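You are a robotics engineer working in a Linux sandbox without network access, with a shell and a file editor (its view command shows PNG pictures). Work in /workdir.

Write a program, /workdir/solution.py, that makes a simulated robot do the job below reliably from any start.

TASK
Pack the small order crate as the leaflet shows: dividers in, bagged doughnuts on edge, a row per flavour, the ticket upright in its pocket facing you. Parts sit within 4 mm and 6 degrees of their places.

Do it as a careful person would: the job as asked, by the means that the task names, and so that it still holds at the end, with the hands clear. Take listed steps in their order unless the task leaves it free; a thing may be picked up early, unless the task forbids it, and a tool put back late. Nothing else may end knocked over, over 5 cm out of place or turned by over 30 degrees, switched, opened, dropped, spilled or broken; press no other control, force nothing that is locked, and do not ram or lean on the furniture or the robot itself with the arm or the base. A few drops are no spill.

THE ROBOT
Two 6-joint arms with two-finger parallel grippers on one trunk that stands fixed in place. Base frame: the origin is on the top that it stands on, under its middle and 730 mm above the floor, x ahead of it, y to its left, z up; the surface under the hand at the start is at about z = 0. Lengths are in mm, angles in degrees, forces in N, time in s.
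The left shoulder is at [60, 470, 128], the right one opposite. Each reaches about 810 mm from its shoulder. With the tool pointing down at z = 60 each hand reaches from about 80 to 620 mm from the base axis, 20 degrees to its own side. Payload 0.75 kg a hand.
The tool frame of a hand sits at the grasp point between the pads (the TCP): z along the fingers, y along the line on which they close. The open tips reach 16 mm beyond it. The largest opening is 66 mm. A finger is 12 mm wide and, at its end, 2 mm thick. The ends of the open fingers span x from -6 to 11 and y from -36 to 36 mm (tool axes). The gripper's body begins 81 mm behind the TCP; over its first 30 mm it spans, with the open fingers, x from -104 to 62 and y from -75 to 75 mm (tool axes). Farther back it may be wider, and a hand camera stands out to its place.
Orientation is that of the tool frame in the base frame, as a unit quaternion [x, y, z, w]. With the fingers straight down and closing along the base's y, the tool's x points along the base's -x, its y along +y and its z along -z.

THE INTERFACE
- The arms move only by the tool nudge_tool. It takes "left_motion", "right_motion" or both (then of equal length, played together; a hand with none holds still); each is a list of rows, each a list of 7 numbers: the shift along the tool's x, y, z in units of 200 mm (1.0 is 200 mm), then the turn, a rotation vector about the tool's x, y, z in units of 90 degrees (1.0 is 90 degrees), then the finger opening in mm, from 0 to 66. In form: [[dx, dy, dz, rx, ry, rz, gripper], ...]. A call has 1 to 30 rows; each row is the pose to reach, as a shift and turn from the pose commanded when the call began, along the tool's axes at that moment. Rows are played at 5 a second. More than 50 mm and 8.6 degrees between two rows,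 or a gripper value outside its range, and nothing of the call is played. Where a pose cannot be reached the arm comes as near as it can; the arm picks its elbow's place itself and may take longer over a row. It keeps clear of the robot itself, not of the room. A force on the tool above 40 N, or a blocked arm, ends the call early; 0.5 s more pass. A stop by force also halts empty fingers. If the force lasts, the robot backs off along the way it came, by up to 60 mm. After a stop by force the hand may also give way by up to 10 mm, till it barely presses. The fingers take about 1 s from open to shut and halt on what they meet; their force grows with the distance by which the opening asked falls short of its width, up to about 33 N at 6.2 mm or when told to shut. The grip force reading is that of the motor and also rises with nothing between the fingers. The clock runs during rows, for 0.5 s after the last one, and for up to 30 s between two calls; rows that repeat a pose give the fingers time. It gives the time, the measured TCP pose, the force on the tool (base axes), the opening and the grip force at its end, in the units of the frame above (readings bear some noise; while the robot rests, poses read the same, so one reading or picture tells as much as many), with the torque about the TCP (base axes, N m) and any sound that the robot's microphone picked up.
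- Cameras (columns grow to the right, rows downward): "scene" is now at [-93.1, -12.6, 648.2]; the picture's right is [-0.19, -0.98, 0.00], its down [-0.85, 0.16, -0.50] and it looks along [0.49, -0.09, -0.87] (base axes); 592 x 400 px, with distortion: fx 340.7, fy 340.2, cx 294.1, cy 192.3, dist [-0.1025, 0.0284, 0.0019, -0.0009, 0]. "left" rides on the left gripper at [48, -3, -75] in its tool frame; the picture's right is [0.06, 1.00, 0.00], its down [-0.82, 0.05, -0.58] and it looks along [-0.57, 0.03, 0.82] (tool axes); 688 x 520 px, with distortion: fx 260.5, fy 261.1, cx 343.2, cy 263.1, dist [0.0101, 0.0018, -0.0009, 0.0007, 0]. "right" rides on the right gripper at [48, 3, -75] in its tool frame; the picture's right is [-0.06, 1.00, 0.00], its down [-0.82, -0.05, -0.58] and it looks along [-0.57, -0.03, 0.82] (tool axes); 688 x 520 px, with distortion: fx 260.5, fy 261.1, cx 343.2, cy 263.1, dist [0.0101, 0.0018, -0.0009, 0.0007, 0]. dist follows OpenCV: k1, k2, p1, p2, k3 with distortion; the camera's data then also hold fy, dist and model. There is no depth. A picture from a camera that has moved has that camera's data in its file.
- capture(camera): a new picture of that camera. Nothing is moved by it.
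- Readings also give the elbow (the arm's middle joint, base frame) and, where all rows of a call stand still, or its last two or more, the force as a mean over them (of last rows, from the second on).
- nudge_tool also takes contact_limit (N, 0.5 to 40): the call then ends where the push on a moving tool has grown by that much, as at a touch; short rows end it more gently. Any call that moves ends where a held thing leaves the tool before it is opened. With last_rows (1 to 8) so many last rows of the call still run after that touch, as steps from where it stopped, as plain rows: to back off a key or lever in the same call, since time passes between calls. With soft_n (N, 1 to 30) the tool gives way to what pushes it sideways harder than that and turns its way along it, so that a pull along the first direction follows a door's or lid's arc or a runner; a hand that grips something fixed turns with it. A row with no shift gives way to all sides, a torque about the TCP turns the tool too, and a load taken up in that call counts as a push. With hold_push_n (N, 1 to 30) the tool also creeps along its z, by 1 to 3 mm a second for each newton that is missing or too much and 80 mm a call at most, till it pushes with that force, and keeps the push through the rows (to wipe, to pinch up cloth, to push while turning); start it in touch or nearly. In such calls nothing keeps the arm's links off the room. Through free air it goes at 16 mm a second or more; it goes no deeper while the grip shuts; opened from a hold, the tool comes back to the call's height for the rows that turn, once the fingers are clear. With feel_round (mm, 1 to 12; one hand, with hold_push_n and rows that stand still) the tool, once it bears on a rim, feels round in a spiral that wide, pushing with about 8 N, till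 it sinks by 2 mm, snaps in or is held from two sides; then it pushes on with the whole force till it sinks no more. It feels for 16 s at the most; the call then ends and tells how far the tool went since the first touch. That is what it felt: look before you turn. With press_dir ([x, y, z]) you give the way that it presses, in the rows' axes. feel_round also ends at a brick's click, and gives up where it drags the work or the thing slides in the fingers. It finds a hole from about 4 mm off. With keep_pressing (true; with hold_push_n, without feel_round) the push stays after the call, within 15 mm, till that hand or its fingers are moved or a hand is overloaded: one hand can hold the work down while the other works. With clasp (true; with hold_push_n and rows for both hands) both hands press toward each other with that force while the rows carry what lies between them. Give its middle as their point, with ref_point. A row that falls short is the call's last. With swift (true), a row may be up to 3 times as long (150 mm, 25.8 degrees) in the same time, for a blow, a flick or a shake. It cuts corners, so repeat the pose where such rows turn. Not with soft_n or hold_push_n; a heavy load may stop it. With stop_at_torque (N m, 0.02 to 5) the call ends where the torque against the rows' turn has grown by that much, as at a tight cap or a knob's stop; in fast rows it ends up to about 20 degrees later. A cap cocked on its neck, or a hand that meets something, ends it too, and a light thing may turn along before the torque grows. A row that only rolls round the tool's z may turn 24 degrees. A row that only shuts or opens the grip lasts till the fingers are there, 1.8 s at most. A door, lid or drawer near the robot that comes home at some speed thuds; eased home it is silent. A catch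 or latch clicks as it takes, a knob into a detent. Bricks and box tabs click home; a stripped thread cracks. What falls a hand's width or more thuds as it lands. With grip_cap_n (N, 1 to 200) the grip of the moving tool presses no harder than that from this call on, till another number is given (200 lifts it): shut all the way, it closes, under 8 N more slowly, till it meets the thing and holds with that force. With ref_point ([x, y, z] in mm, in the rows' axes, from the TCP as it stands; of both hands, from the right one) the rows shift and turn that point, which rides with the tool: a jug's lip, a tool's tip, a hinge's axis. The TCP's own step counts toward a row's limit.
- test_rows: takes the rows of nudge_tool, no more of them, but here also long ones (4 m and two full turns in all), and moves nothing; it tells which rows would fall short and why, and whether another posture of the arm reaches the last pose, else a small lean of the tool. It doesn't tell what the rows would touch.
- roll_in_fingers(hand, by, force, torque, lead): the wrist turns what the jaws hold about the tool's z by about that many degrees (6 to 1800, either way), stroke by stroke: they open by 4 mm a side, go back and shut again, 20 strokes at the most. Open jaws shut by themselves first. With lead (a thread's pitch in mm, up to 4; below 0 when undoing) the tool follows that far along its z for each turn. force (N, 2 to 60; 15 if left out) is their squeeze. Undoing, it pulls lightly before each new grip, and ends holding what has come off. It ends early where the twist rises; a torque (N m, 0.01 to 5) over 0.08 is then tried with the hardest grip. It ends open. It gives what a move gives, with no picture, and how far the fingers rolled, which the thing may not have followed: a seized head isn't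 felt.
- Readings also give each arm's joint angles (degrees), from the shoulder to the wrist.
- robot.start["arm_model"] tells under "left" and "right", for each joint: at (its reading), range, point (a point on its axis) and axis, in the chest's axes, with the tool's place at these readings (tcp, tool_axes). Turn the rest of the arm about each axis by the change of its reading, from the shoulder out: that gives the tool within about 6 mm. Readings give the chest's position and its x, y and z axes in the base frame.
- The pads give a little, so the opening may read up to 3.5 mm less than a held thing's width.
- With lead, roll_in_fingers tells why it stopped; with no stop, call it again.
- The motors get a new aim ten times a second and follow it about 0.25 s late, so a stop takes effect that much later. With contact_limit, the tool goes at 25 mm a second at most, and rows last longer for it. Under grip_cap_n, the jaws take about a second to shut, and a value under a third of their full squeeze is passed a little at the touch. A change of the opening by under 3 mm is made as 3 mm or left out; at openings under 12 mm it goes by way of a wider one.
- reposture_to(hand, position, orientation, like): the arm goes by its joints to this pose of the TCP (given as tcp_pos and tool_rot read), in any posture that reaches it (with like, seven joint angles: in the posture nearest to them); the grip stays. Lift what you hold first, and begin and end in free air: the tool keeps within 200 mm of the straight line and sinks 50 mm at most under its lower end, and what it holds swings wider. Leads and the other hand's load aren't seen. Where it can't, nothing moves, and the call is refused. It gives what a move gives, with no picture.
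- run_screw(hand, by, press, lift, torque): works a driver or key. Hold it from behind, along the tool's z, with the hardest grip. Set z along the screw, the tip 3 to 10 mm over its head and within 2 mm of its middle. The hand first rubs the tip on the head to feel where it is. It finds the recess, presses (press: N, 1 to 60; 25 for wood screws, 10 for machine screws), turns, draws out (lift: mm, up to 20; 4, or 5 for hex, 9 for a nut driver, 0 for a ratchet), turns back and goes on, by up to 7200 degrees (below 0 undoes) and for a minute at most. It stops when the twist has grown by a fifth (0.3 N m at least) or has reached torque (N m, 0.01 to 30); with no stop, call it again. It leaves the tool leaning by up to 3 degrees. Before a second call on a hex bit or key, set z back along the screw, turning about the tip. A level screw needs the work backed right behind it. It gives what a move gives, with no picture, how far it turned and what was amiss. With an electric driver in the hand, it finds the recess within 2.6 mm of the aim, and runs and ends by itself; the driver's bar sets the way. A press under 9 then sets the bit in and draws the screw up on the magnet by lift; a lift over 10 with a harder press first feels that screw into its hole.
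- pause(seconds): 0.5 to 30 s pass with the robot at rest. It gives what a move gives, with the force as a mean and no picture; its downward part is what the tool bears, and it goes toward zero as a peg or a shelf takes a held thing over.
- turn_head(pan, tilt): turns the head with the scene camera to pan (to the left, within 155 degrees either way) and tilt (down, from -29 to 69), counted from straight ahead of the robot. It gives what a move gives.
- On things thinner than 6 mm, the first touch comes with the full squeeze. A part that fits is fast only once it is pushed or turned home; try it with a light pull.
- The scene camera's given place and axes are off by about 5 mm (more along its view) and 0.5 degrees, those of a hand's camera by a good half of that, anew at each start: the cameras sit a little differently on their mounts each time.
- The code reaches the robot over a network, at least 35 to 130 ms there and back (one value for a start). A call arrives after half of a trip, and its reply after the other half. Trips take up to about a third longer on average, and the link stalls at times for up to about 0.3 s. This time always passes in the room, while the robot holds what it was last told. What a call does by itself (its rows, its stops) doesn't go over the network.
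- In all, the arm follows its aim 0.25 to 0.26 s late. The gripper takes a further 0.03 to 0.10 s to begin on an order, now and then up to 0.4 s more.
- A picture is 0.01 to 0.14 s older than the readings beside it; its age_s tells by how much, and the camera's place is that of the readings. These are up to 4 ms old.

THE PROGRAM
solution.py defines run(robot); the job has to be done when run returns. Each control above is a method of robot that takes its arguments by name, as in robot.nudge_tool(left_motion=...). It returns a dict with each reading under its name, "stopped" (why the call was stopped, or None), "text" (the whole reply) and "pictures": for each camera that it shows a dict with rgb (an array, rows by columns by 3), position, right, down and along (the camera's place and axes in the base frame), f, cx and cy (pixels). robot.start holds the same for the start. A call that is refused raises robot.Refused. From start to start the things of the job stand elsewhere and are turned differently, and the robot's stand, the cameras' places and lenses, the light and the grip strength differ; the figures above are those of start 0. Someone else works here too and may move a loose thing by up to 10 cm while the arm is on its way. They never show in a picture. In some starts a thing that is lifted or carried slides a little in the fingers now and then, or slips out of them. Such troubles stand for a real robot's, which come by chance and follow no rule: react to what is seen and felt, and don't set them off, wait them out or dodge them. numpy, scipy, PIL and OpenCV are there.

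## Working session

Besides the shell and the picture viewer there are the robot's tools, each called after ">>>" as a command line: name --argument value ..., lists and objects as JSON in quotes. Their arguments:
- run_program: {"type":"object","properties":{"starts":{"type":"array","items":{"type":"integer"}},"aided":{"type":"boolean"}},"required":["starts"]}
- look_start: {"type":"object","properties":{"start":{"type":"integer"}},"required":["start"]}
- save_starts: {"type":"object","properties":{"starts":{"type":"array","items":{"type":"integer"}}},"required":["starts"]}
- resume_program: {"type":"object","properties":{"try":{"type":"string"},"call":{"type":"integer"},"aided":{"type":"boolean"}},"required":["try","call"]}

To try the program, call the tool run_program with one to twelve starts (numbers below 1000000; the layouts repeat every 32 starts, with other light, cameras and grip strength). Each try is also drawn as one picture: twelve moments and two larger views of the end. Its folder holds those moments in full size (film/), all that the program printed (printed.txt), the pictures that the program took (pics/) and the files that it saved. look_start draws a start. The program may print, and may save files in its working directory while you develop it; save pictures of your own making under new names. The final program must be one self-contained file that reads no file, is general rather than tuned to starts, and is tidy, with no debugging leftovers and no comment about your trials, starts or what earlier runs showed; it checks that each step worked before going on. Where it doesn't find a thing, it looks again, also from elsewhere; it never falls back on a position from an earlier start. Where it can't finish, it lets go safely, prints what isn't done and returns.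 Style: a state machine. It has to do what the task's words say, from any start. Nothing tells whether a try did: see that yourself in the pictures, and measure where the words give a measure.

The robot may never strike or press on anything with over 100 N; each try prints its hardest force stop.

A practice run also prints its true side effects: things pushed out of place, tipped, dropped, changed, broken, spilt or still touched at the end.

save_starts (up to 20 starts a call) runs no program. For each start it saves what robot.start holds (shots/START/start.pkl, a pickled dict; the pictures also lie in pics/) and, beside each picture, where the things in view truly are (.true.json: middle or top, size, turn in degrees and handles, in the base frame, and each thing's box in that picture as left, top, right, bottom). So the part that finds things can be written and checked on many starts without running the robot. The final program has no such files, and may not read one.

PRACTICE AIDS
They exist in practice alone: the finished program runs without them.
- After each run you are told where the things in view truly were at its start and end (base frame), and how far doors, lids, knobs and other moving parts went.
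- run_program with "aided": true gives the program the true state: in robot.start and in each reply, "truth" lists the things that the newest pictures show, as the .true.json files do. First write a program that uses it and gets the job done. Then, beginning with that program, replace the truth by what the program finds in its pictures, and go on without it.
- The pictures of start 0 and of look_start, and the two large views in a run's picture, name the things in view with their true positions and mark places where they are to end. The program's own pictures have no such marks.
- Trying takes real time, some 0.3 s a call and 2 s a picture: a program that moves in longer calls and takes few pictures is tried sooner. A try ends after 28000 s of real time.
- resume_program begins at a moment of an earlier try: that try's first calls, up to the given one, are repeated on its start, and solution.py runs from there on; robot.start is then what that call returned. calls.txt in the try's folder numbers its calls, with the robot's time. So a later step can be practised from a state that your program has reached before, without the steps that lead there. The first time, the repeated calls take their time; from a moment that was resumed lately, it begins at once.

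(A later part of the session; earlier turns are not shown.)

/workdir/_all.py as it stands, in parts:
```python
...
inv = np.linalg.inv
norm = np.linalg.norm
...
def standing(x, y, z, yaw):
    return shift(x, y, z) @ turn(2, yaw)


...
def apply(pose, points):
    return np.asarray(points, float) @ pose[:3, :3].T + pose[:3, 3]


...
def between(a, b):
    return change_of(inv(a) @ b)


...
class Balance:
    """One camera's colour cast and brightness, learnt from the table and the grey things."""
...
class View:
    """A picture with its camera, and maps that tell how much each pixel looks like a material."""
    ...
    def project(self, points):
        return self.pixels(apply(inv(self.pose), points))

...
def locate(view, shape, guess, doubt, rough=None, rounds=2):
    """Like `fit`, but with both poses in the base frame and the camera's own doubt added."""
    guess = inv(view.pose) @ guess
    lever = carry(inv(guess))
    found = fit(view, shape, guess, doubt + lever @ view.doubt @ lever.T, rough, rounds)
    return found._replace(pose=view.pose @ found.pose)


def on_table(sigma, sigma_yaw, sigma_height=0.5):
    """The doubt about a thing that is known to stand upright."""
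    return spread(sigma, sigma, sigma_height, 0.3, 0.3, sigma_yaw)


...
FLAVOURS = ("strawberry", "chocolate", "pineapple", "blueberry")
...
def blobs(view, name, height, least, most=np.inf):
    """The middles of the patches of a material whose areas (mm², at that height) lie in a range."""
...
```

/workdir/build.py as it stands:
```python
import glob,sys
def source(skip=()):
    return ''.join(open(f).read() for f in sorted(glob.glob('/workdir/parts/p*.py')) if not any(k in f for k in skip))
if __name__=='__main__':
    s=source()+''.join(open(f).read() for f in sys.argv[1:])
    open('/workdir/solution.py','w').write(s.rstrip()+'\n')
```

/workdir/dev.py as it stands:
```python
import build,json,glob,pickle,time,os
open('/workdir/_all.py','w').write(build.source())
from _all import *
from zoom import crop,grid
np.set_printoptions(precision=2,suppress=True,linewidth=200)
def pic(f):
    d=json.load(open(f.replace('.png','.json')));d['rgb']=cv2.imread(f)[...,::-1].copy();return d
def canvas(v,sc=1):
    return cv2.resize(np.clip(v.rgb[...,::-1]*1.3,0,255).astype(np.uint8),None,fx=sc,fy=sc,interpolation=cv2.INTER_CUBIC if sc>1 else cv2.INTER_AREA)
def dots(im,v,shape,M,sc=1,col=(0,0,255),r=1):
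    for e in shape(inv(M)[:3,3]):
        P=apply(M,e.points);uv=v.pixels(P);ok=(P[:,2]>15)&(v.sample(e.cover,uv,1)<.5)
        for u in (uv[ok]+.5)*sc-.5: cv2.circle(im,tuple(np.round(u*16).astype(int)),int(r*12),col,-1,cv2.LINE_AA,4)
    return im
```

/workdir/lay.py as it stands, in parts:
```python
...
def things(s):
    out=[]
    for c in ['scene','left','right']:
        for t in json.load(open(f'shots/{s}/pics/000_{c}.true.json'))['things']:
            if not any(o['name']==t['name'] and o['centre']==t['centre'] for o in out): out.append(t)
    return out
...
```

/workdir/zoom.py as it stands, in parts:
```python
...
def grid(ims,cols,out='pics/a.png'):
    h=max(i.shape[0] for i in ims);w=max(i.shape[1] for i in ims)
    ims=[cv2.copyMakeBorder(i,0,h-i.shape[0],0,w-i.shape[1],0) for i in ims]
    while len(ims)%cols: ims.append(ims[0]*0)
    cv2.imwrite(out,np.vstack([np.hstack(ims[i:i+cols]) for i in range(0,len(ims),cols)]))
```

```bash
cd /workdir && cat parts/p5_search.py t_scene.py t_ekf.py devlib.py lay.py
```

```text
# ---------------------------------------------------------------------------- finding things on the table

CELL = 5.0
GRID = np.stack(np.meshgrid(np.arange(-200, 850, CELL), np.arange(-1000, 800, CELL), [0.0], indexing="ij"), -1)[:, :, 0]


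def upright(pose, height=None):
    return standing(pose[0, 3], pose[1, 3], pose[2, 3] if height is None else height, yaw_of(pose))


def gap(a, b):
    """The distance along the table between two poses."""
    return norm(a[:2, 3] - b[:2, 3])


def distinct(fits, apart):
    """The fits from the best down, without those that lie near a better one."""
    kept = []
    for found in sorted(fits, key=lambda f: -f.score):
        if all(gap(found.pose, other.pose) > apart for other in kept):
            kept.append(found)
    return kept


def blobs(view, name, height, least, most=np.inf):
    """The middles of the patches of a material whose areas (mm², at that height) lie in a range."""
    _, _, stats, centres = cv2.connectedComponentsWithStats((view[name] > 0.5).astype(np.uint8))
    if len(centres) < 2:
        return []
    middles = view.ground(centres[1:], height)
    areas = stats[1:, cv2.CC_STAT_AREA] * (apply(inv(view.pose), middles)[:, 2] / view.focal[0]) ** 2
    keep = (areas > least) & (areas < most) & (middles > GRID[0, 0] - Z).all(1) & (middles[:, :2] < GRID[-1, -1, :2]).all(1)
    return list(middles[keep][np.argsort(-areas[keep])])


def rectangles(view, half_x, half_y, height, count):
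    """Poses at which a rectangle of this size best covers something that lies clear on the table."""
    taken = view.sample("not table", view.project(GRID[::2, ::2] + Z * height), 0.5)
    cells = np.stack(np.meshgrid(*[np.arange(-20, 21) * 2 * CELL] * 2, [0.0], indexing="ij"), -1)[:, :, 0]
    yaws, scores = np.arange(0, 180, 10), []
    for yaw in yaws:
        beyond = (abs(apply(turn(2, -yaw), cells)[..., :2]) - (half_x, half_y)).max(-1)
        inside, around = beyond < 0, (beyond > 8) & (beyond < 35)
        scores.append(cv2.filter2D(taken, -1, 2 * inside / inside.sum() - around / around.sum()))
    scores, poses = np.array(scores), []
    for _ in range(count):
        k, i, j = np.unravel_index(scores.argmax(), scores.shape)
        poses.append(standing(*GRID[2 * i, 2 * j], yaws[k]))
        scores[abs(wrap(yaws - yaws[k], 180)) < 35, max(i - 5, 0):i + 6, max(j - 5, 0):j + 6] = 0
    return poses


def find_crate(view):
    fits = [locate(view, crate_outline, seed, on_table(12, 5)) for seed in rectangles(view, 130, 102, 45, 8)]
    best = max(fits, key=lambda f: f.score)
    return upright(best.pose, 0) if best.score > 25 else None


def find_trays(view, crate):
    seeds = [seed for seed in rectangles(view, 86, 95, 10, 14) if gap(seed, crate) > 150]
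    fits = [locate(view, tray_shape, seed, on_table(10, 6), rounds=1) for seed in seeds]
    return [upright(found.pose, 0) for found in distinct(fits, 160)[:2] if found.score > 8]


def looks_like_doughnut(view, pose, flavour):
    """From 0 to 1: how well the band's top and the bun's shoulders show in their colours."""
    spots = np.array(list(product(np.linspace(-1, 1, 4), np.linspace(-1, 1, 4), [0])))
    band = view.sample(flavour, view.project(apply(pose, spots * 7 + Z * 34))).mean()
    sides = [view.sample("bun", view.project(apply(pose, spots * (4, 7, 0) + (x, 0, 18)))).mean() for x in (-22, 22)]
    return np.sqrt(band * (0.7 * max(sides) + 0.3 * min(sides)))


def find_doughnuts(view, flavour, near=None):
    """The fits, best first, of the doughnuts of a flavour (within 150 mm of a pose)."""
    shape, fits = doughnut_shape(flavour), []
    for x, y, _ in blobs(view, flavour, 68, 90, 3000)[:14]:
        seed = standing(x, y, 37, 0)
        if near is None or gap(seed, near) < 150:
            found = max((locate(view, shape, seed @ turn(2, yaw), on_table(6, 22, 1.5), rounds=1) for yaw in (0, 60, 120)),
                        key=lambda f: f.score)
            fits.append(found._replace(score=found.share * looks_like_doughnut(view, found.pose, flavour)))
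    return [found for found in distinct(fits, 35) if found.score > 0.1]


def find_dividers(view, count, crate):
    """The poses of the one or two dividers that stand outside the crate."""
    shape = divider_pair_shape if count == 2 else divider_shape
    fits = [locate(view, shape, standing(x, y, 46, yaw), on_table(15, 12), rounds=1)
            for x, y, _ in blobs(view, "blue", 55, 600)[:3] if gap(shift(x, y), crate) > 140 for yaw in range(0, 180, 30)]
    best = max(fits, key=lambda f: f.score, default=None)
    if best is None or best.score < 8:
        return []
    return [upright(best.pose, 46) @ shift(y=DIVIDER_PITCH * (k - (count - 1) / 2)) for k in range(count)]


def find_ticket(view):
    fits = [locate(view, ticket_in_block_shape, standing(x, y, 39, yaw), on_table(10, 15), rounds=1)
            for x, y, _ in blobs(view, "wood", 20, 500, 7000)[:8] for yaw in range(0, 180, 45)]
    best = max(fits, key=lambda f: f.score, default=None)
    return upright(best.pose, 39) if best and best.score > 15 else None


from dev import *
from lay import things
import sys
def err(p,t,off=0): return '%.0f/%.0f'%(norm(p[:2,3]-t['centre'][:2]),abs(wrap(yaw_of(p)-t['yaw']-off,180)))
for s in map(int,sys.argv[1:]) if sys.argv[1:] else range(32):
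    v=View(pic(f'shots/{s}/pics/000_scene.png'),Balance());T=things(s);get=lambda n:[t for t in T if t['name'].endswith(n)];t0=time.time()
    c=find_crate(v);o='%2d cr %s'%(s,err(c,get('order crate')[0]) if c is not None else None)
    if c is None: c=standing(*get('order crate')[0]['centre'],0)
    o+=' tr '+str([(*p[:2,3].round().astype(int).tolist(),int(wrap(yaw_of(p)+90,180))) for p in find_trays(v,c)]).replace(' ','')
    o+=' dv '+' '.join(err(p,min(get('divider'),key=lambda t:norm(p[:2,3]-t['centre'][:2])),90) for p in find_dividers(v,2,c))
    p=find_ticket(v);o+=' tk %s'%(err(p,get('ticket')[0]) if p is not None else None)
    for fl in FLAVOURS[:3]:
        o+=' |';D=get(fl+' doughnut')
        for f in find_doughnuts(v,fl):
            t=min(D,key=lambda t:norm(f.pose[:2,3]-t['centre'][:2]));d=norm(f.pose[:2,3]-t['centre'][:2]);a=abs(wrap(yaw_of(f.pose)-t['yaw'],180))
            o+=' %s%d%s'%('X' if d>25 else '',f.score*100,'(%s)'%err(f.pose,t) if d<25 and (d>15 or a>12) else '')
    print(o,'%.0fs'%(time.time()-t0))
from dev import *
from t_cal import mount
D=pickle.load(open('cal.pkl','rb'));OUT={}
for run in('009_start8','009_start12'):
    L=pickle.load(open(f'runs/{run}/log.pkl','rb'));cal=Calibration({c:mount(run,c) for c in SIDES});cal.set_crate(D[run,'left'][0],.5,.3)
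    for c in SIDES:
        caps=[e for e in L if e[0]=='cap' and e[1]==c];B=Balance();V=[]
        for i,((f,S,F),e) in enumerate(zip(D[run,c][1],caps)):
            v=View(pic(f),B);q=joints_at(c,v.stated@inv(cal.mounts[c]))
            if i<3:
                E=cal.expect(lambda:inv(cal.mount(c)),spread(*[.1]*3,*[.02]*3));F=fit(v,finger_shape(e[3][c+'_grip_width']),*E[:2]);cal.learn(E,F);print('   mount','%.2f'%F.share,cal.part(c,cal.MOUNT))
            m=lambda:inv(cal.camera(c,q))@cal.crate();g=m();A=carry(inv(g));E=cal.expect(m,A@cal.UNMODELLED@A.T)
            F=fit(v,crate_shape,*E[:2],crate_outline,9 if i<3 else 2)
            tcp=inv(cal.mount(c));err=between(inv(g)@tcp,inv(F.pose)@tcp)
            if i<3 or norm(err[:3])>2.5: print(run,c,i,'%.2f'%F.share,err)
            if F.share>.5: cal.learn(E,F);V.append((f,cal.crate()@inv(F.pose)))
        OUT[run,c]=V
pickle.dump(OUT,open('campose.pkl','wb'))
import numpy as np, os, sys, pickle
from kin import *
np.set_printoptions(precision=1,suppress=True,linewidth=200)
def down(yaw=0,pitch=0,roll=0):
    return Rz(yaw)@Ry(-pitch)@Rx(roll)@np.diag([-1.,1,-1])
def rv(M): return Rot.from_matrix(M).as_rotvec(degrees=True)
def rm(v): return Rot.from_rotvec(v,degrees=True).as_matrix()
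LOG=[]
def save(): pickle.dump(LOG,open('log.pkl','wb'))
class Arm:
    def __init__(s,robot,side):
        s.r=robot;s.side=side;s.g=66;s.last=robot.start; s.sync()
    def meas(s): return np.array(s.last[s.side+'_tcp_pos']),Rot.from_quat(s.last[s.side+'_tool_rot']).as_matrix()
    def sync(s):
        s.p,s.R=s.meas()
        s.last=s.r.reposture_to(hand=s.side,position=list(s.p),orientation=list(Rot.from_matrix(s.R).as_quat()),like=s.last[s.side+'_joint angles'])
        s.q=ik(s.side,s.p,s.R)
        LOG.append(('go',s.side,s.p,s.R,s.g,s.last,s.q))
    def path(s,poses,g=None,hold=0,quiet=False,**kw):
        g=s.g if g is None else g
        poses=poses+[poses[-1]]*hold
        while poses:
            now,poses=poses[:30],poses[30:]
            rows=[[*(s.R.T@(p-s.p)/200),*(rv(s.R.T@R)/90),g] for p,R in now]
            r=s.r.nudge_tool(**{s.side+'_motion':rows},**kw)
            s.p,s.R=now[-1];s.g=g;s.last=r;s.q=ik(s.side,s.p,s.R)
            LOG.append(('go',s.side,s.p,s.R,g,r,s.q))
            bad=[k+str(v) for k,v in r.items() if 'reach' in k or 'short' in k]
            if bad or r['stopped']: print('!!',bad,r['stopped']); s.sync(); break
        p,R=s.meas()
        if not quiet: print(s.side[0],s.p,'t',r['time_s'],'err',p-s.p,rv(R@s.R.T),'F',r[s.side+'_ft_force'],r[s.side+'_grip_width'],r[s.side+'_gripper_force'],[v for k,v in r.items() if 'sound' in k or 'hear' in k])
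        return r
    def go(s,p,R=None,g=None,step=40,**kw):
        R=s.R if R is None else R;p=np.array(p,float)
        w=rv(s.R.T@R);n=int(max(np.linalg.norm(p-s.p)/step,np.linalg.norm(w)/7*40/step))+1
        poses=[(s.p+(p-s.p)*k/n,s.R@rm(w*k/n)) for k in range(1,n+1)]
        for P in poses:
            q=ik(s.side,*P)
            if q is None or (q<LO).any() or (q>HI).any() or q[2]<16: print('unreachable',p,q);return None
        return s.path(poses,g,**kw)
    def goq(s,q,g=None,speed=1,**kw):
        q=np.array(q,float)
        if (q<LO).any() or (q>HI).any(): print('limit',q);return
        n=1
        while True:
            P=[fk(s.side,s.q+(q-s.q)*k/n) for k in range(n+1)]
            if all(np.linalg.norm(a[0]-b[0])<45*speed and np.linalg.norm(rv(a[1].T@b[1]))<8*speed for a,b in zip(P,P[1:])): break
            n+=1
        return s.path(P[1:],g,**kw)
    def goj(s,p,R,**kw):
        q=ik(s.side,p,R)
        if q is None: print('unreachable',p);return
        return s.goq(q,**kw)
    def cap(s,cam=None):
        r=s.r.capture(camera=cam or s.side)
        LOG.append(('cap',cam or s.side,r,s.last))
        return r
import json,pickle,numpy as np
def things(s):
    out=[]
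    for c in ['scene','left','right']:
        for t in json.load(open(f'shots/{s}/pics/000_{c}.true.json'))['things']:
            if not any(o['name']==t['name'] and o['centre']==t['centre'] for o in out): out.append(t)
    return out
if __name__=='__main__':
  for s in range(32):
    d=pickle.load(open(f'shots/{s}/start.pkl','rb'))
    T=things(s)
    def f(n): return [(int(t['centre'][0]),int(t['centre'][1]),int(t['yaw'])) for t in T if n in t['name']]
    print(s,'cr',f('order crate'),'dv',f('divider'),'tk',f('ticket'),'sh',d['arm_model']['left']['point'][1],d['arm_model']['right']['point'][1],d['chest position'], [len(f(n)) for n in ['straw','choc','pine','blueb']])
```

```bash
cd /workdir; python lay.py | cut -c1-170; cat t_scene2.py zoom.py mont.py
```

```text
0 cr [(377, -121, -1)] dv [(315, -459, -100), (307, -498, -100)] tk [(229, 370, -112)] sh [60.0, 470.0, 0.0] [60.0, -470.0, 0.0] [0.0, 0.1, 127.9] [3, 3, 3, 1]
1 cr [(221, 17, -179)] dv [(313, -418, -85), (316, -458, -85), (315, -438, -85)] tk [(255, 420, -104)] sh [60.0, 470.0, 0.0] [60.0, -470.0, 0.0] [0.1, -0.1, 128.1] [3, 3,
2 cr [(332, -70, -90)] dv [(302, -476, -91), (301, -516, -91)] tk [(302, 357, -79)] sh [60.0, 470.0, 0.0] [60.0, -470.0, 0.0] [-0.1, -0.1, 128.0] [3, 3, 3, 2]
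3 cr [(212, -173, 178)] dv [(264, -593, -120), (245, -628, -120)] tk [(328, 226, -109)] sh [60.0, 470.0, 0.0] [60.0, -470.0, 0.0] [0.1, -0.0, 128.1] [3, 3, 3, 1]
4 cr [(369, -141, 174)] dv [(243, -545, -64), (260, -581, -64)] tk [(275, 260, -98)] sh [60.0, 470.0, 0.0] [60.0, -470.0, 0.0] [-0.1, -0.0, 128.0] [3, 3, 3, 1]
5 cr [(337, -84, 84)] dv [(322, -484, -106), (311, -523, -106)] tk [(398, 344, -92)] sh [60.0, 470.0, 0.0] [60.0, -470.0, 0.0] [0.1, 0.1, 127.9] [3, 3, 3, 0]
6 cr [(349, -67, -91)] dv [(323, -447, -88), (324, -487, -88)] tk [(395, 353, -115)] sh [60.0, 470.0, 0.0] [60.0, -470.0, 0.0] [-0.1, -0.0, 128.0] [3, 3, 3, 2]
7 cr [(348, -79, -87)] dv [(307, -457, -86), (309, -497, -86)] tk [(280, 348, -94)] sh [60.0, 470.0, 0.0] [60.0, -470.0, 0.0] [0.0, 0.2, 127.9] [3, 3, 3, 0]
8 cr [(300, -71, -85)] dv [(372, -461, -76), (382, -500, -76)] tk [(262, 319, -88)] sh [60.0, 470.0, 0.0] [60.0, -470.0, 0.0] [0.1, -0.1, 128.0] [3, 3, 3, 0]
9 cr [(237, -128, 162)] dv [(367, -505, -78), (375, -544, -78)] tk [(292, 281, -87)] sh [60.0, 470.0, 0.0] [60.0, -470.0, 0.0] [0.1, 0.1, 128.0] [3, 3, 3, 0]
10 cr [(303, -48, -178)] dv [(275, -393, -90), (274, -433, -90), (275, -413, -90)] tk [(248, 382, -90)] sh [60.0, 470.0, 0.0] [60.0, -470.0, 0.0] [-0.0, -0.0, 128.0] [3, 
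11 cr [(335, -58, -89)] dv [(330, -467, -61), (350, -502, -61)] tk [(342, 320, -89)] sh [60.0, 470.0, 0.0] [60.0, -470.0, 0.0] [-0.1, 0.0, 127.9] [3, 3, 3, 2]
12 cr [(301, -22, -86)] dv [(322, -435, -58), (343, -469, -58)] tk [(247, 392, -107)] sh [60.0, 470.0, 0.0] [60.0, -470.0, 0.0] [-0.0, 0.1, 127.9] [3, 3, 3, 2]
13 cr [(367, -66, -89)] dv [(271, -458, -85), (274, -498, -85)] tk [(408, 375, -81)] sh [60.0, 470.0, 0.0] [60.0, -470.0, 0.0] [-0.0, 0.1, 127.8] [3, 3, 3, 2]
14 cr [(301, -6, 11)] dv [(328, -402, -90), (328, -442, -90), (328, -422, -90)] tk [(283, 384, -89)] sh [60.0, 470.0, 0.0] [60.0, -470.0, 0.0] [0.1, 0.0, 127.9] [3, 3, 3,
15 cr [(332, -70, -90)] dv [(348, -447, -99), (342, -487, -99), (345, -467, -99)] tk [(314, 365, -80)] sh [60.0, 470.0, 0.0] [60.0, -470.0, 0.0] [0.2, -0.2, 128.2] [3, 3,
16 cr [(336, -32, -88)] dv [(425, -417, -88), (427, -457, -88), (426, -437, -88)] tk [(309, 406, -102)] sh [60.0, 470.0, 0.0] [60.0, -470.0, 0.0] [-0.1, -0.1, 127.8] [3, 
17 cr [(209, -47, 176)] dv [(309, -416, -65), (326, -452, -65), (317, -434, -65)] tk [(251, 363, -88)] sh [60.0, 470.0, 0.0] [60.0, -470.0, 0.0] [-0.0, 0.1, 128.1] [3, 3,
18 cr [(239, -183, 170)] dv [(261, -544, -95), (257, -584, -95)] tk [(193, 220, -85)] sh [60.0, 470.0, 0.0] [60.0, -470.0, 0.0] [-0.1, -0.2, 128.0] [3, 3, 3, 1]
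19 cr [(332, -70, -90)] dv [(322, -444, -89), (323, -484, -89)] tk [(297, 360, -124)] sh [60.0, 470.0, 0.0] [60.0, -470.0, 0.0] [-0.1, -0.0, 127.8] [3, 3, 3, 2]
20 cr [(252, -96, -5)] dv [(367, -447, -90), (367, -487, -90)] tk [(174, 348, -75)] sh [60.0, 470.0, 0.0] [60.0, -470.0, 0.0] [-0.0, 0.1, 128.2] [3, 3, 3, 1]
21 cr [(280, -26, -167)] dv [(415, -430, -125), (392, -463, -125)] tk [(333, 382, -74)] sh [60.0, 470.0, 0.0] [60.0, -470.0, 0.0] [-0.0, 0.1, 128.1] [3, 3, 3, 1]
22 cr [(354, -58, -85)] dv [(403, -437, -86), (405, -477, -86)] tk [(405, 347, -114)] sh [60.0, 470.0, 0.0] [60.0, -470.0, 0.0] [-0.1, 0.0, 127.9] [3, 3, 3, 2]
23 cr [(180, -279, -17)] dv [(237, -689, -87), (239, -729, -87)] tk [(308, 183, -81)] sh [60.0, 470.0, 0.0] [60.0, -470.0, 0.0] [-0.1, 0.0, 127.8] [3, 3, 3, 1]
24 cr [(203, -9, 87)] dv [(377, -431, -115), (360, -467, -115)] tk [(324, 430, -90)] sh [60.0, 470.0, 0.0] [60.0, -470.0, 0.0] [-0.0, 0.1, 128.1] [3, 3, 3, 1]
25 cr [(316, -61, -90)] dv [(327, -468, -70), (340, -505, -70)] tk [(328, 352, -87)] sh [60.0, 470.0, 0.0] [60.0, -470.0, 0.0] [-0.1, -0.1, 128.0] [3, 3, 3, 1]
26 cr [(335, -72, -88)] dv [(360, -455, -86), (363, -495, -86), (361, -475, -86)] tk [(211, 354, -87)] sh [60.0, 470.0, 0.0] [60.0, -470.0, 0.0] [0.1, 0.0, 128.0] [3, 3, 
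27 cr [(220, -81, 175)] dv [(386, -455, -80), (393, -494, -80)] tk [(289, 376, -107)] sh [60.0, 470.0, 0.0] [60.0, -470.0, 0.0] [-0.1, -0.1, 128.0] [3, 3, 3, 2]
28 cr [(359, -281, -89)] dv [(328, -652, -90), (328, -692, -90)] tk [(298, 132, -90)] sh [60.0, 470.0, 0.0] [60.0, -470.0, 0.0] [-0.0, 0.0, 128.1] [3, 3, 3, 0]
29 cr [(332, -70, -90)] dv [(359, -489, -60), (379, -524, -60)] tk [(292, 346, -96)] sh [60.0, 470.0, 0.0] [60.0, -470.0, 0.0] [-0.1, 0.1, 128.0] [3, 3, 3, 2]
30 cr [(293, -133, -89)] dv [(307, -515, -77), (316, -554, -77)] tk [(256, 326, -109)] sh [60.0, 470.0, 0.0] [60.0, -470.0, 0.0] [0.1, 0.1, 128.2] [3, 3, 3, 0]
31 cr [(304, -84, 6)] dv [(374, -481, -103), (365, -520, -103)] tk [(342, 333, -61)] sh [60.0, 470.0, 0.0] [60.0, -470.0, 0.0] [-0.1, 0.0, 128.0] [3, 3, 3, 2]
from dev import *
from lay import things
ims=[]
def cut(v,P,ov,r=36,k=3.4):
    u=v.project(np.array(P,float)).astype(int);im=canvas(v,k)
    for sh,M,col in ov: dots(im,v,sh,inv(v.pose)@M,k,col,1.3)
    im=cv2.copyMakeBorder(im,200,200,200,200,0);u=(u*k).astype(int)+200;r=int(r*k);return im[u[1]-r:u[1]+r,u[0]-r:u[0]+r]
for s in(2,10,15,16,22,25):
    v=View(pic(f'shots/{s}/pics/000_scene.png'),Balance());t=[t for t in things(s) if 'ticket' in t['name']][0]
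    ims.append(cut(v,t['centre'],[(ticket_in_block_shape,standing(*t['centre'],t['yaw']),(0,0,255))]))
for s,fl in((0,1),(3,1),(4,0),(4,2),(11,2),(16,1),(19,0),(21,2),(25,1),(26,1),(9,2),(24,2)):
    fl=FLAVOURS[fl];v=View(pic(f'shots/{s}/pics/000_scene.png'),Balance());D=[t for t in things(s) if fl in t['name']];F=find_doughnuts(v,fl)
    def bad(t):
        f=min(F,key=lambda f:norm(f.pose[:2,3]-t['centre'][:2]));return norm(f.pose[:2,3]-t['centre'][:2])+abs(wrap(yaw_of(f.pose)-t['yaw'],180))
    t=max(D,key=bad);ims.append(cut(v,t['centre'],[(doughnut_shape(fl),f.pose,(255,0,0)) for f in F]))
grid(ims,6)
import cv2,numpy as np
def crop(f,x0,y0,x1,y1,sc,gam=1.0):
    im=cv2.imread(f) if isinstance(f,str) else f
    im=im[y0:y1,x0:x1]
    im=cv2.resize(im,None,fx=sc,fy=sc,interpolation=cv2.INTER_CUBIC)
    im=np.clip((im/255.)**gam*255,0,255).astype(np.uint8)
    st=20 if sc<5 else 10
    for x in range(-(-x0//st)*st,x1,st): X=int((x-x0+.5)*sc);cv2.line(im,(X,0),(X,6),(0,255,255));cv2.putText(im,str(x),(X-10,18),0,.35,(0,255,255))
    for y in range(-(-y0//st)*st,y1,st): Y=int((y-y0+.5)*sc);cv2.line(im,(0,Y),(6,Y),(0,255,255));cv2.putText(im,str(y),(8,Y+4),0,.35,(0,255,255))
    return im
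def grid(ims,cols,out='pics/a.png'):
    h=max(i.shape[0] for i in ims);w=max(i.shape[1] for i in ims)
    ims=[cv2.copyMakeBorder(i,0,h-i.shape[0],0,w-i.shape[1],0) for i in ims]
    while len(ims)%cols: ims.append(ims[0]*0)
    cv2.imwrite(out,np.vstack([np.hstack(ims[i:i+cols]) for i in range(0,len(ims),cols)]))
import sys,cv2,numpy as np
# mont.py out cols scale [rot] files...
out,cols,sc=sys.argv[1],int(sys.argv[2]),float(sys.argv[3])
fs=sys.argv[4:]; rot=False
if fs[0]=='rot': rot=True; fs=fs[1:]
ims=[]
for f in fs:
    im=cv2.imread(f)
    if rot: im=im[::-1,::-1]
    im=cv2.resize(im,None,fx=sc,fy=sc,interpolation=cv2.INTER_CUBIC if sc>1 else cv2.INTER_AREA)
    cv2.putText(im,f.split('/')[-1],(3,14),0,0.5,(255,255,0))
    ims.append(im)
h=max(i.shape[0] for i in ims);w=max(i.shape[1] for i in ims)
ims=[cv2.copyMakeBorder(i,0,h-i.shape[0],0,w-i.shape[1],0) for i in ims]
while len(ims)%cols: ims.append(ims[0]*0)
cv2.imwrite('pics/'+out+'.png',np.vstack([np.hstack(ims[i:i+cols]) for i in range(0,len(ims),cols)]))
```

View /workdir/start0/pics/000_scene.png

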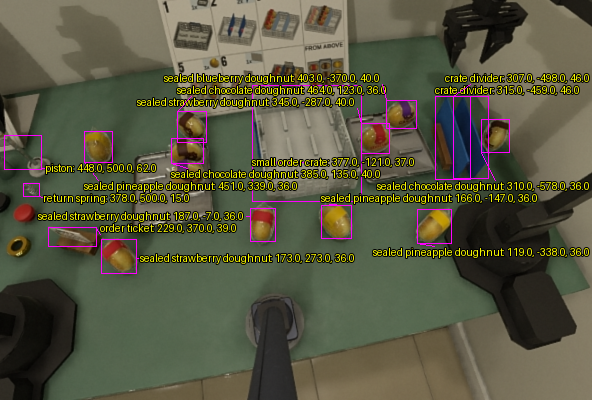

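```bash
cd /workdir && cat plotlay.py && python - <<'E'
from lay import things
import numpy as np
for s in range(32):
    T=things(s)
    print(s,' '.join('%s(%d,%d,%d)'%(t['name'].split()[1][0].upper() if 'blue' not in t['name'] else 'b',t['centre'][0],t['centre'][1],t['yaw']) for t in T if 'doughnut' in t['name']))
print(set(t['name'] for s in range(32) for t in things(s)))
E
```

```text
from lay import *
import cv2
names={}
tiles=[]
for s in range(32):
    T=things(s)
    im=np.full((240,480,3),255,np.uint8)
    def P(x,y): return (int(220-y*0.33),int(215-x*0.33))
    for t in T:
        names.setdefault(t['name'],set()).add((tuple(t['size']),t['tilt'],t['centre'][2]))
        n=t['name']; col=(128,128,128)
        for k,c in dict(straw=(0,0,255),choc=(20,50,100),pine=(0,200,230),blueb=(200,0,160),divider=(255,100,0),ticket=(0,150,0)).items():
            if k in n: col=c
        a=np.radians(t['yaw']);R=np.array([[np.cos(a),-np.sin(a)],[np.sin(a),np.cos(a)]])
        q=np.array([[-1,-1],[1,-1],[1,1],[-1,1]])*np.array(t['size'][:2])/2@R.T+t['centre'][:2]
        cv2.polylines(im,[np.array([P(*p) for p in q])],True,col,1,cv2.LINE_AA)
        if 'order crate' in n:
            p=R@[0,100]+t['centre'][:2]; cv2.circle(im,P(*p),3,(255,0,0),-1)
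    for y in (470,-470): cv2.circle(im,P(60,y),30,(0,0,0),1)
    cv2.putText(im,str(s),(5,15),0,0.5,(0,0,0))
    cv2.rectangle(im,(0,0),(479,239),(0,0,0))
    tiles.append(im)
cv2.imwrite('pics/lay.png',np.vstack([np.hstack(tiles[4*i:4*i+4]) for i in range(8)]))
for k,v in names.items(): print(k,v)
0 S(173,273,36) S(187,-7,-21) S(345,-287,-89) C(464,123,-135) C(385,135,-90) C(310,-578,148) P(451,339,-1) P(166,-147,-153) P(119,-338,-62) b(403,-370,-89)
1 S(62,320,-88) S(454,363,-175) S(298,-228,-94) C(51,187,42) C(422,293,-16) C(98,-141,147) P(278,269,-90) P(53,-293,79) P(418,-214,100) b(278,185,-90) b(349,-316,-94)
2 S(271,135,-90) S(449,333,-73) S(158,-27,91) C(217,349,-54) C(143,179,-136) C(195,-384,-150) P(563,194,13) P(139,-264,44) P(466,-257,-78) b(328,135,-90) b(385,-359,-90)
3 S(117,122,103) S(196,241,-63) S(462,-361,-45) C(271,119,-90) C(504,133,-103) C(141,-345,-17) P(129,15,-54) P(419,-232,125) P(328,-459,-90) b(385,-459,-90)
4 S(108,-65,22) S(499,102,-117) S(354,-331,-79) C(156,40,176) C(160,-174,63) C(133,-313,98) P(358,265,71) P(298,-342,-79) P(370,-414,-79) b(426,-403,-79)
5 S(390,172,83) S(83,161,62) S(85,-305,-73) C(271,219,-90) C(480,190,16) C(349,-361,-91) P(293,419,22) P(350,-277,-91) P(121,-168,-29)
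6 S(163,-80,-99) S(493,292,-174) S(355,-274,-92) C(164,285,-159) C(85,95,105) C(187,-193,5) P(459,186,-175) P(82,-274,-146) P(221,-559,-18) b(328,135,-90) b(409,-360,-92)
7 S(151,63,-122) S(128,243,-99) S(288,-576,-27) C(271,219,-90) C(386,337,157) C(175,-90,143) P(518,202,77) P(177,-193,33) P(240,-372,-98)
8 S(453,-75,91) S(474,364,104) S(78,-221,141) C(131,74,-54) C(275,418,45) C(189,-374,149) P(486,201,-61) P(271,-275,-90) P(328,-359,-90)
9 S(383,338,-26) S(514,158,62) S(450,-199,123) C(147,74,126) C(455,-85,-50) C(157,-355,140) P(183,342,-147) P(463,-294,39) P(373,-631,-132)
10 S(115,-44,81) S(450,238,4) S(419,-232,-108) C(171,347,121) C(70,218,-75) C(12,-291,57) P(408,391,178) P(221,-225,-90) P(383,-529,162) b(335,-309,-90)
11 S(116,13,-58) S(478,146,107) S(171,-245,8) C(201,331,-88) C(138,146,56) C(336,-350,-87) P(558,263,168) P(331,-266,-87) P(132,-87,174) b(328,135,-90) b(450,-343,-87)
12 S(488,402,-144) S(39,241,-72) S(397,-208,99) C(-8,95,8) C(335,185,-90) C(221,-309,-90) P(451,276,-125) P(110,-30,118) P(112,-218,-71) b(278,185,-90) b(335,-309,-90)
13 S(170,59,-117) S(139,147,-164) S(455,-565,89) C(135,-72,105) C(467,111,-20) C(88,-223,28) P(306,345,138) P(324,-345,-81) P(466,-391,75) b(385,-359,-90) b(328,135,-90)
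14 S(80,176,45) S(389,273,91) S(368,-216,-108) C(500,365,-165) C(467,173,-20) C(153,-350,95) P(516,263,47) P(90,-194,166) P(219,-514,-76)
15 S(152,-96,151) S(420,307,47) S(235,-266,-95) C(157,141,49) C(151,347,-92) C(400,-308,-176) P(174,248,94) P(168,-327,89) P(475,-97,90) b(328,135,-90)
16 S(492,238,-97) S(143,17,69) S(141,-164,161) C(475,340,-56) C(385,185,-90) C(222,-465,105) P(175,244,126) P(177,-86,3) P(157,-254,7) b(385,-309,-90) b(328,185,-90)
17 S(216,145,-92) S(402,416,-53) S(402,42,-176) C(49,328,-31) C(356,335,3) C(396,-115,-147) P(97,230,135) P(75,-200,-170) P(80,-327,-146) b(273,142,-92)
18 S(187,107,-80) S(456,-154,80) S(381,-661,-16) C(429,204,12) C(113,-17,167) C(472,-316,116) P(466,23,-178) P(148,-346,-78) P(328,-459,-90) b(385,-459,-90)
19 S(81,227,-79) S(385,219,-90) S(328,-275,-90) C(148,10,-96) C(461,113,-70) C(103,-172,-148) P(540,214,165) P(317,-565,-34) P(464,-250,-20) b(328,135,-90) b(385,-359,-90)
20 S(146,150,124) S(458,308,-124) S(454,-360,-101) C(254,399,122) C(371,122,-87) C(361,-571,90) P(461,124,-39) P(447,-258,73) P(139,-287,170) b(385,-359,-90)
21 S(403,230,101) S(41,172,1) S(147,-324,-153) C(221,269,-90) C(120,322,-156) C(74,-214,-1) P(278,269,-90) P(272,-218,-94) P(324,-305,-94) b(278,185,-90)
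22 S(144,107,106) S(198,263,17) S(300,-264,-93) C(154,-61,33) C(462,172,92) C(252,-501,153) P(258,399,-104) P(467,-261,-96) P(296,-347,-93) b(328,135,-90) b(353,-350,-93)
23 S(409,-247,42) S(504,-53,-76) S(365,-479,-85) C(180,141,109) C(108,-84,-33) C(315,-567,-85) P(418,-168,-173) P(423,-354,-162) P(199,-515,56) b(429,-558,-85)
24 S(472,187,-112) S(377,61,-33) S(466,-63,89) C(251,382,-92) C(428,419,138) C(137,-203,79) P(109,208,17) P(475,-272,-9) P(382,-85,-128) b(328,185,-90)
25 S(138,279,-26) S(271,206,91) S(353,-278,-93) C(137,161,-174) C(462,142,-108) C(114,-195,54) P(499,258,-94) P(296,-275,-93) P(348,-362,-93) b(328,135,-90)
26 S(134,-71,97) S(482,189,-7) S(455,-262,-78) C(118,145,171) C(385,135,-90) C(168,-312,154) P(413,407,-124) P(157,-186,69) P(411,-572,-155) b(328,135,-90) b(403,-360,-85)
27 S(221,135,-90) S(434,264,-145) S(412,-68,-89) C(451,178,168) C(421,21,-87) C(72,-262,-116) P(103,177,-95) P(241,-279,-84) P(307,-356,-84) b(278,135,-90) b(363,-350,-84)
28 S(109,98,-39) S(129,-22,117) S(352,-480,-85) C(226,226,147) C(378,131,7) C(163,-593,-61) P(121,-211,-97) P(227,-762,151) P(102,-335,-16)
29 S(426,145,122) S(129,338,-157) S(143,-259,-30) C(132,15,30) C(325,138,-83) C(115,-69,16) P(440,348,-138) P(335,-282,-93) P(235,-270,110) b(269,131,-83) b(444,-372,-93)
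30 S(96,77,34) S(149,331,-19) S(423,-390,90) C(406,123,140) C(98,203,-123) C(202,-362,93) P(278,169,-90) P(107,-200,-14) P(261,-407,-92)
31 S(271,135,-90) S(487,234,-115) S(467,-267,140) C(98,116,77) C(465,105,1) C(271,-359,-90) P(109,-30,-19) P(271,-275,-90) P(173,-249,-25) b(328,135,-90) b(385,-359,-90)
{'sealed pineapple doughnut', 'ribbed steel tray', 'filler base', 'barrel cap', 'sealed strawberry doughnut', 'sealed blueberry doughnut', 'divider holder', 'leaflet', 'sealed chocolate doughnut', 'crate divider', 'order ticket', 'return spring', 'piston holder', 'small order crate', 'pump barrel', 'plunger knob', 'piston'}
```

```bash
cd /workdir && cat > t_tk.py <<'E'
from dev import *
from lay import things
ims=[]
for s in range(32):
    v=View(pic(f'shots/{s}/pics/000_scene.png'),Balance());t=[t for t in things(s) if 'ticket' in t['name']][0]
    M=standing(*t['centre'],t['yaw']);B=blobs(v,'wood',20,200,20000)
    d=[norm(b[:2]-M[:2,3]) for b in B];k=int(np.argmin(d))
    f=locate(v,ticket_in_block_shape,M,on_table(10,10),rounds=2)
    print(s,len(B),'rank',k,'d %.0f'%d[k],'score %.0f share %.2f'%(f.score,f.share),between(M,f.pose)[[0,1,5]].round(),end=' | ' if s%2==0 else '\n')
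    u=v.project(M[:3,3]).astype(int)+60
    a=cv2.copyMakeBorder(canvas(v),60,60,60,60,0)[u[1]-25:u[1]+25,u[0]-35:u[0]+35];b=cv2.copyMakeBorder(v['wood'],60,60,60,60,0)[u[1]-25:u[1]+25,u[0]-35:u[0]+35]
    ims.append(cv2.resize(np.vstack([a,(b[...,None]*[255,255,255]).astype(np.uint8)]),None,fx=2,fy=2,interpolation=cv2.INTER_CUBIC))
grid(ims,8)
E
python t_tk.py
```

```text
0 16 rank 1 d 7 score 43 share 0.49 [-2.  2. -3.] | 1 17 rank 1 d 27 score 35 share 0.45 [3. 1. 2.]
2 16 rank 1 d 18 score 34 share 0.44 [ 0. -1.  2.] | 3 14 rank 1 d 5 score 32 share 0.44 [-8.  7.  1.]
4 13 rank 1 d 10 score 36 share 0.45 [-1.  8.  1.] | 5 14 rank 1 d 13 score 31 share 0.43 [-3.  4.  1.]
6 15 rank 1 d 21 score 40 share 0.48 [-1.  0.  2.] | 7 17 rank 2 d 12 score 32 share 0.43 [-0.  8. -1.]
8 18 rank 1 d 16 score 40 share 0.48 [-4. -2.  1.] | 9 16 rank 1 d 15 score 45 share 0.51 [-12.   1.   2.]
10 16 rank 2 d 25 score 24 share 0.39 [ 2. -2. -0.] | 11 13 rank 1 d 8 score 33 share 0.44 [-4.  7. -1.]
12 16 rank 1 d 25 score 37 share 0.46 [ 2. -2.  1.] | 13 16 rank 1 d 7 score 39 share 0.48 [-13.  14.   2.]
14 18 rank 1 d 6 score 46 share 0.52 [-8. 14.  2.] | 15 17 rank 0 d 13 score 28 share 0.41 [-3.  7. -1.]
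16 17 rank 1 d 13 score 28 share 0.51 [-7. 13. -1.] | 17 19 rank 1 d 18 score 51 share 0.54 [-0. -0. -0.]
18 14 rank 1 d 18 score 38 share 0.47 [ 3. -1.  1.] | 19 18 rank 1 d 8 score 36 share 0.46 [-1. 10. -3.]
20 14 rank 3 d 16 score 36 share 0.46 [-7. -2. -0.] | 21 16 rank 1 d 4 score 15 share 0.35 [-4. 10.  3.]
22 14 rank 2 d 16 score 42 share 0.49 [-5. 12.  1.] | 23 17 rank 1 d 14 score 38 share 0.47 [ 4.  2. -0.]
24 15 rank 0 d 39 score 47 share 0.52 [-8.  5.  2.] | 25 16 rank 3 d 17 score 21 share 0.68 [-12.   5.   0.]
26 13 rank 1 d 5 score 36 share 0.46 [-6.  9. -0.] | 27 14 rank 1 d 6 score 13 share 0.33 [-9.  5. -5.]
28 14 rank 1 d 16 score 41 share 0.48 [6. 3. 2.] | 29 16 rank 1 d 15 score 42 share 0.49 [-3.  1.  0.]
30 19 rank 3 d 18 score 46 share 0.51 [-4.  1. -0.] | 31 15 rank 0 d 23 score 30 share 0.42 [ 8. -3.  2.]
```

View /workdir/pics/a.png

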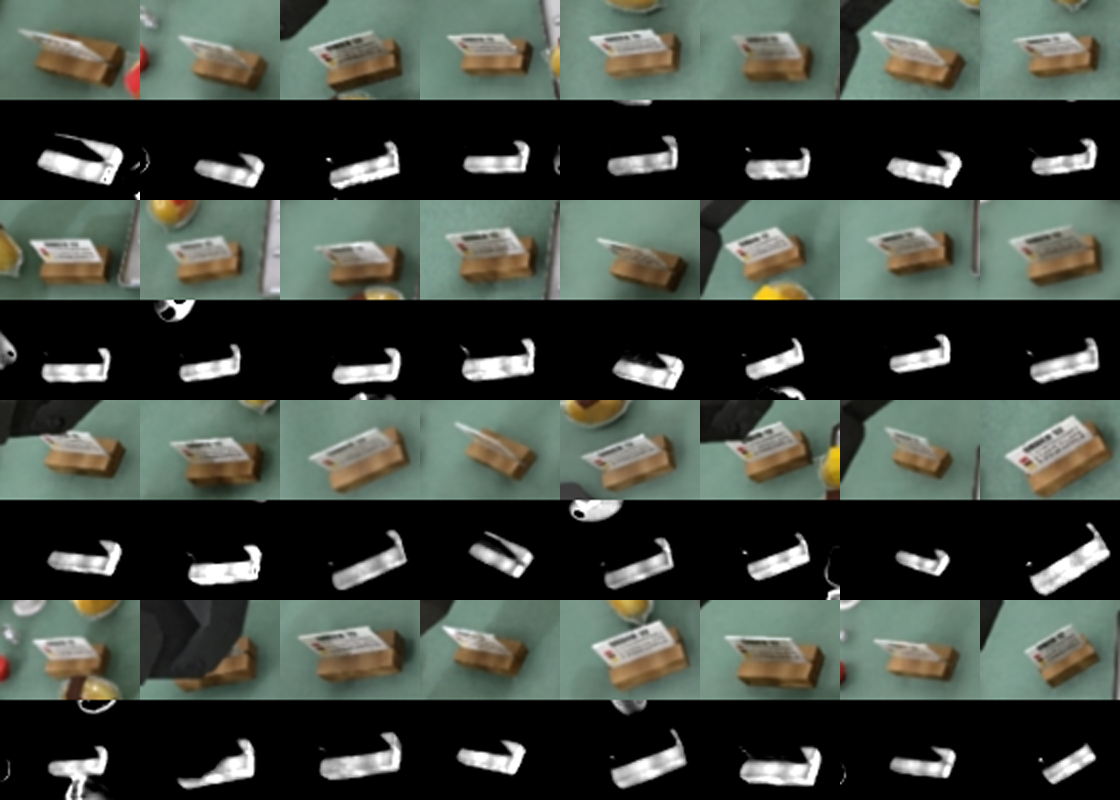

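```bash
cd /workdir && cat > t_dn3.py <<'E'
from dev import *
from lay import things
ims=[]
for s,fl in((0,1),(3,1),(4,0),(4,2),(11,2),(16,1),(19,0),(21,2),(25,1),(26,1),(9,2),(24,2)):
    fl=FLAVOURS[fl];v=View(pic(f'shots/{s}/pics/000_scene.png'),Balance());D=[t for t in things(s) if fl in t['name']]
    for t in D:
        M=standing(*t['centre'],t['yaw']);e=apply(inv(M),v.pose[:3,3])
        if e[1]<-200 and len(ims)<16:
            u=v.project(M[:3,3]).astype(int)+60
            a=cv2.copyMakeBorder(canvas(v),60,60,60,60,0)[u[1]-26:u[1]+26,u[0]-26:u[0]+26];b=cv2.copyMakeBorder(v[fl],60,60,60,60,0)[u[1]-26:u[1]+26,u[0]-26:u[0]+26]
            ims.append(cv2.resize(np.vstack([a,(b[...,None]*[255,255,255]).astype(np.uint8)]),None,fx=2.6,fy=2.6,interpolation=cv2.INTER_CUBIC))
grid(ims,8)
E
python t_dn3.py
```

```text
(no output)
```

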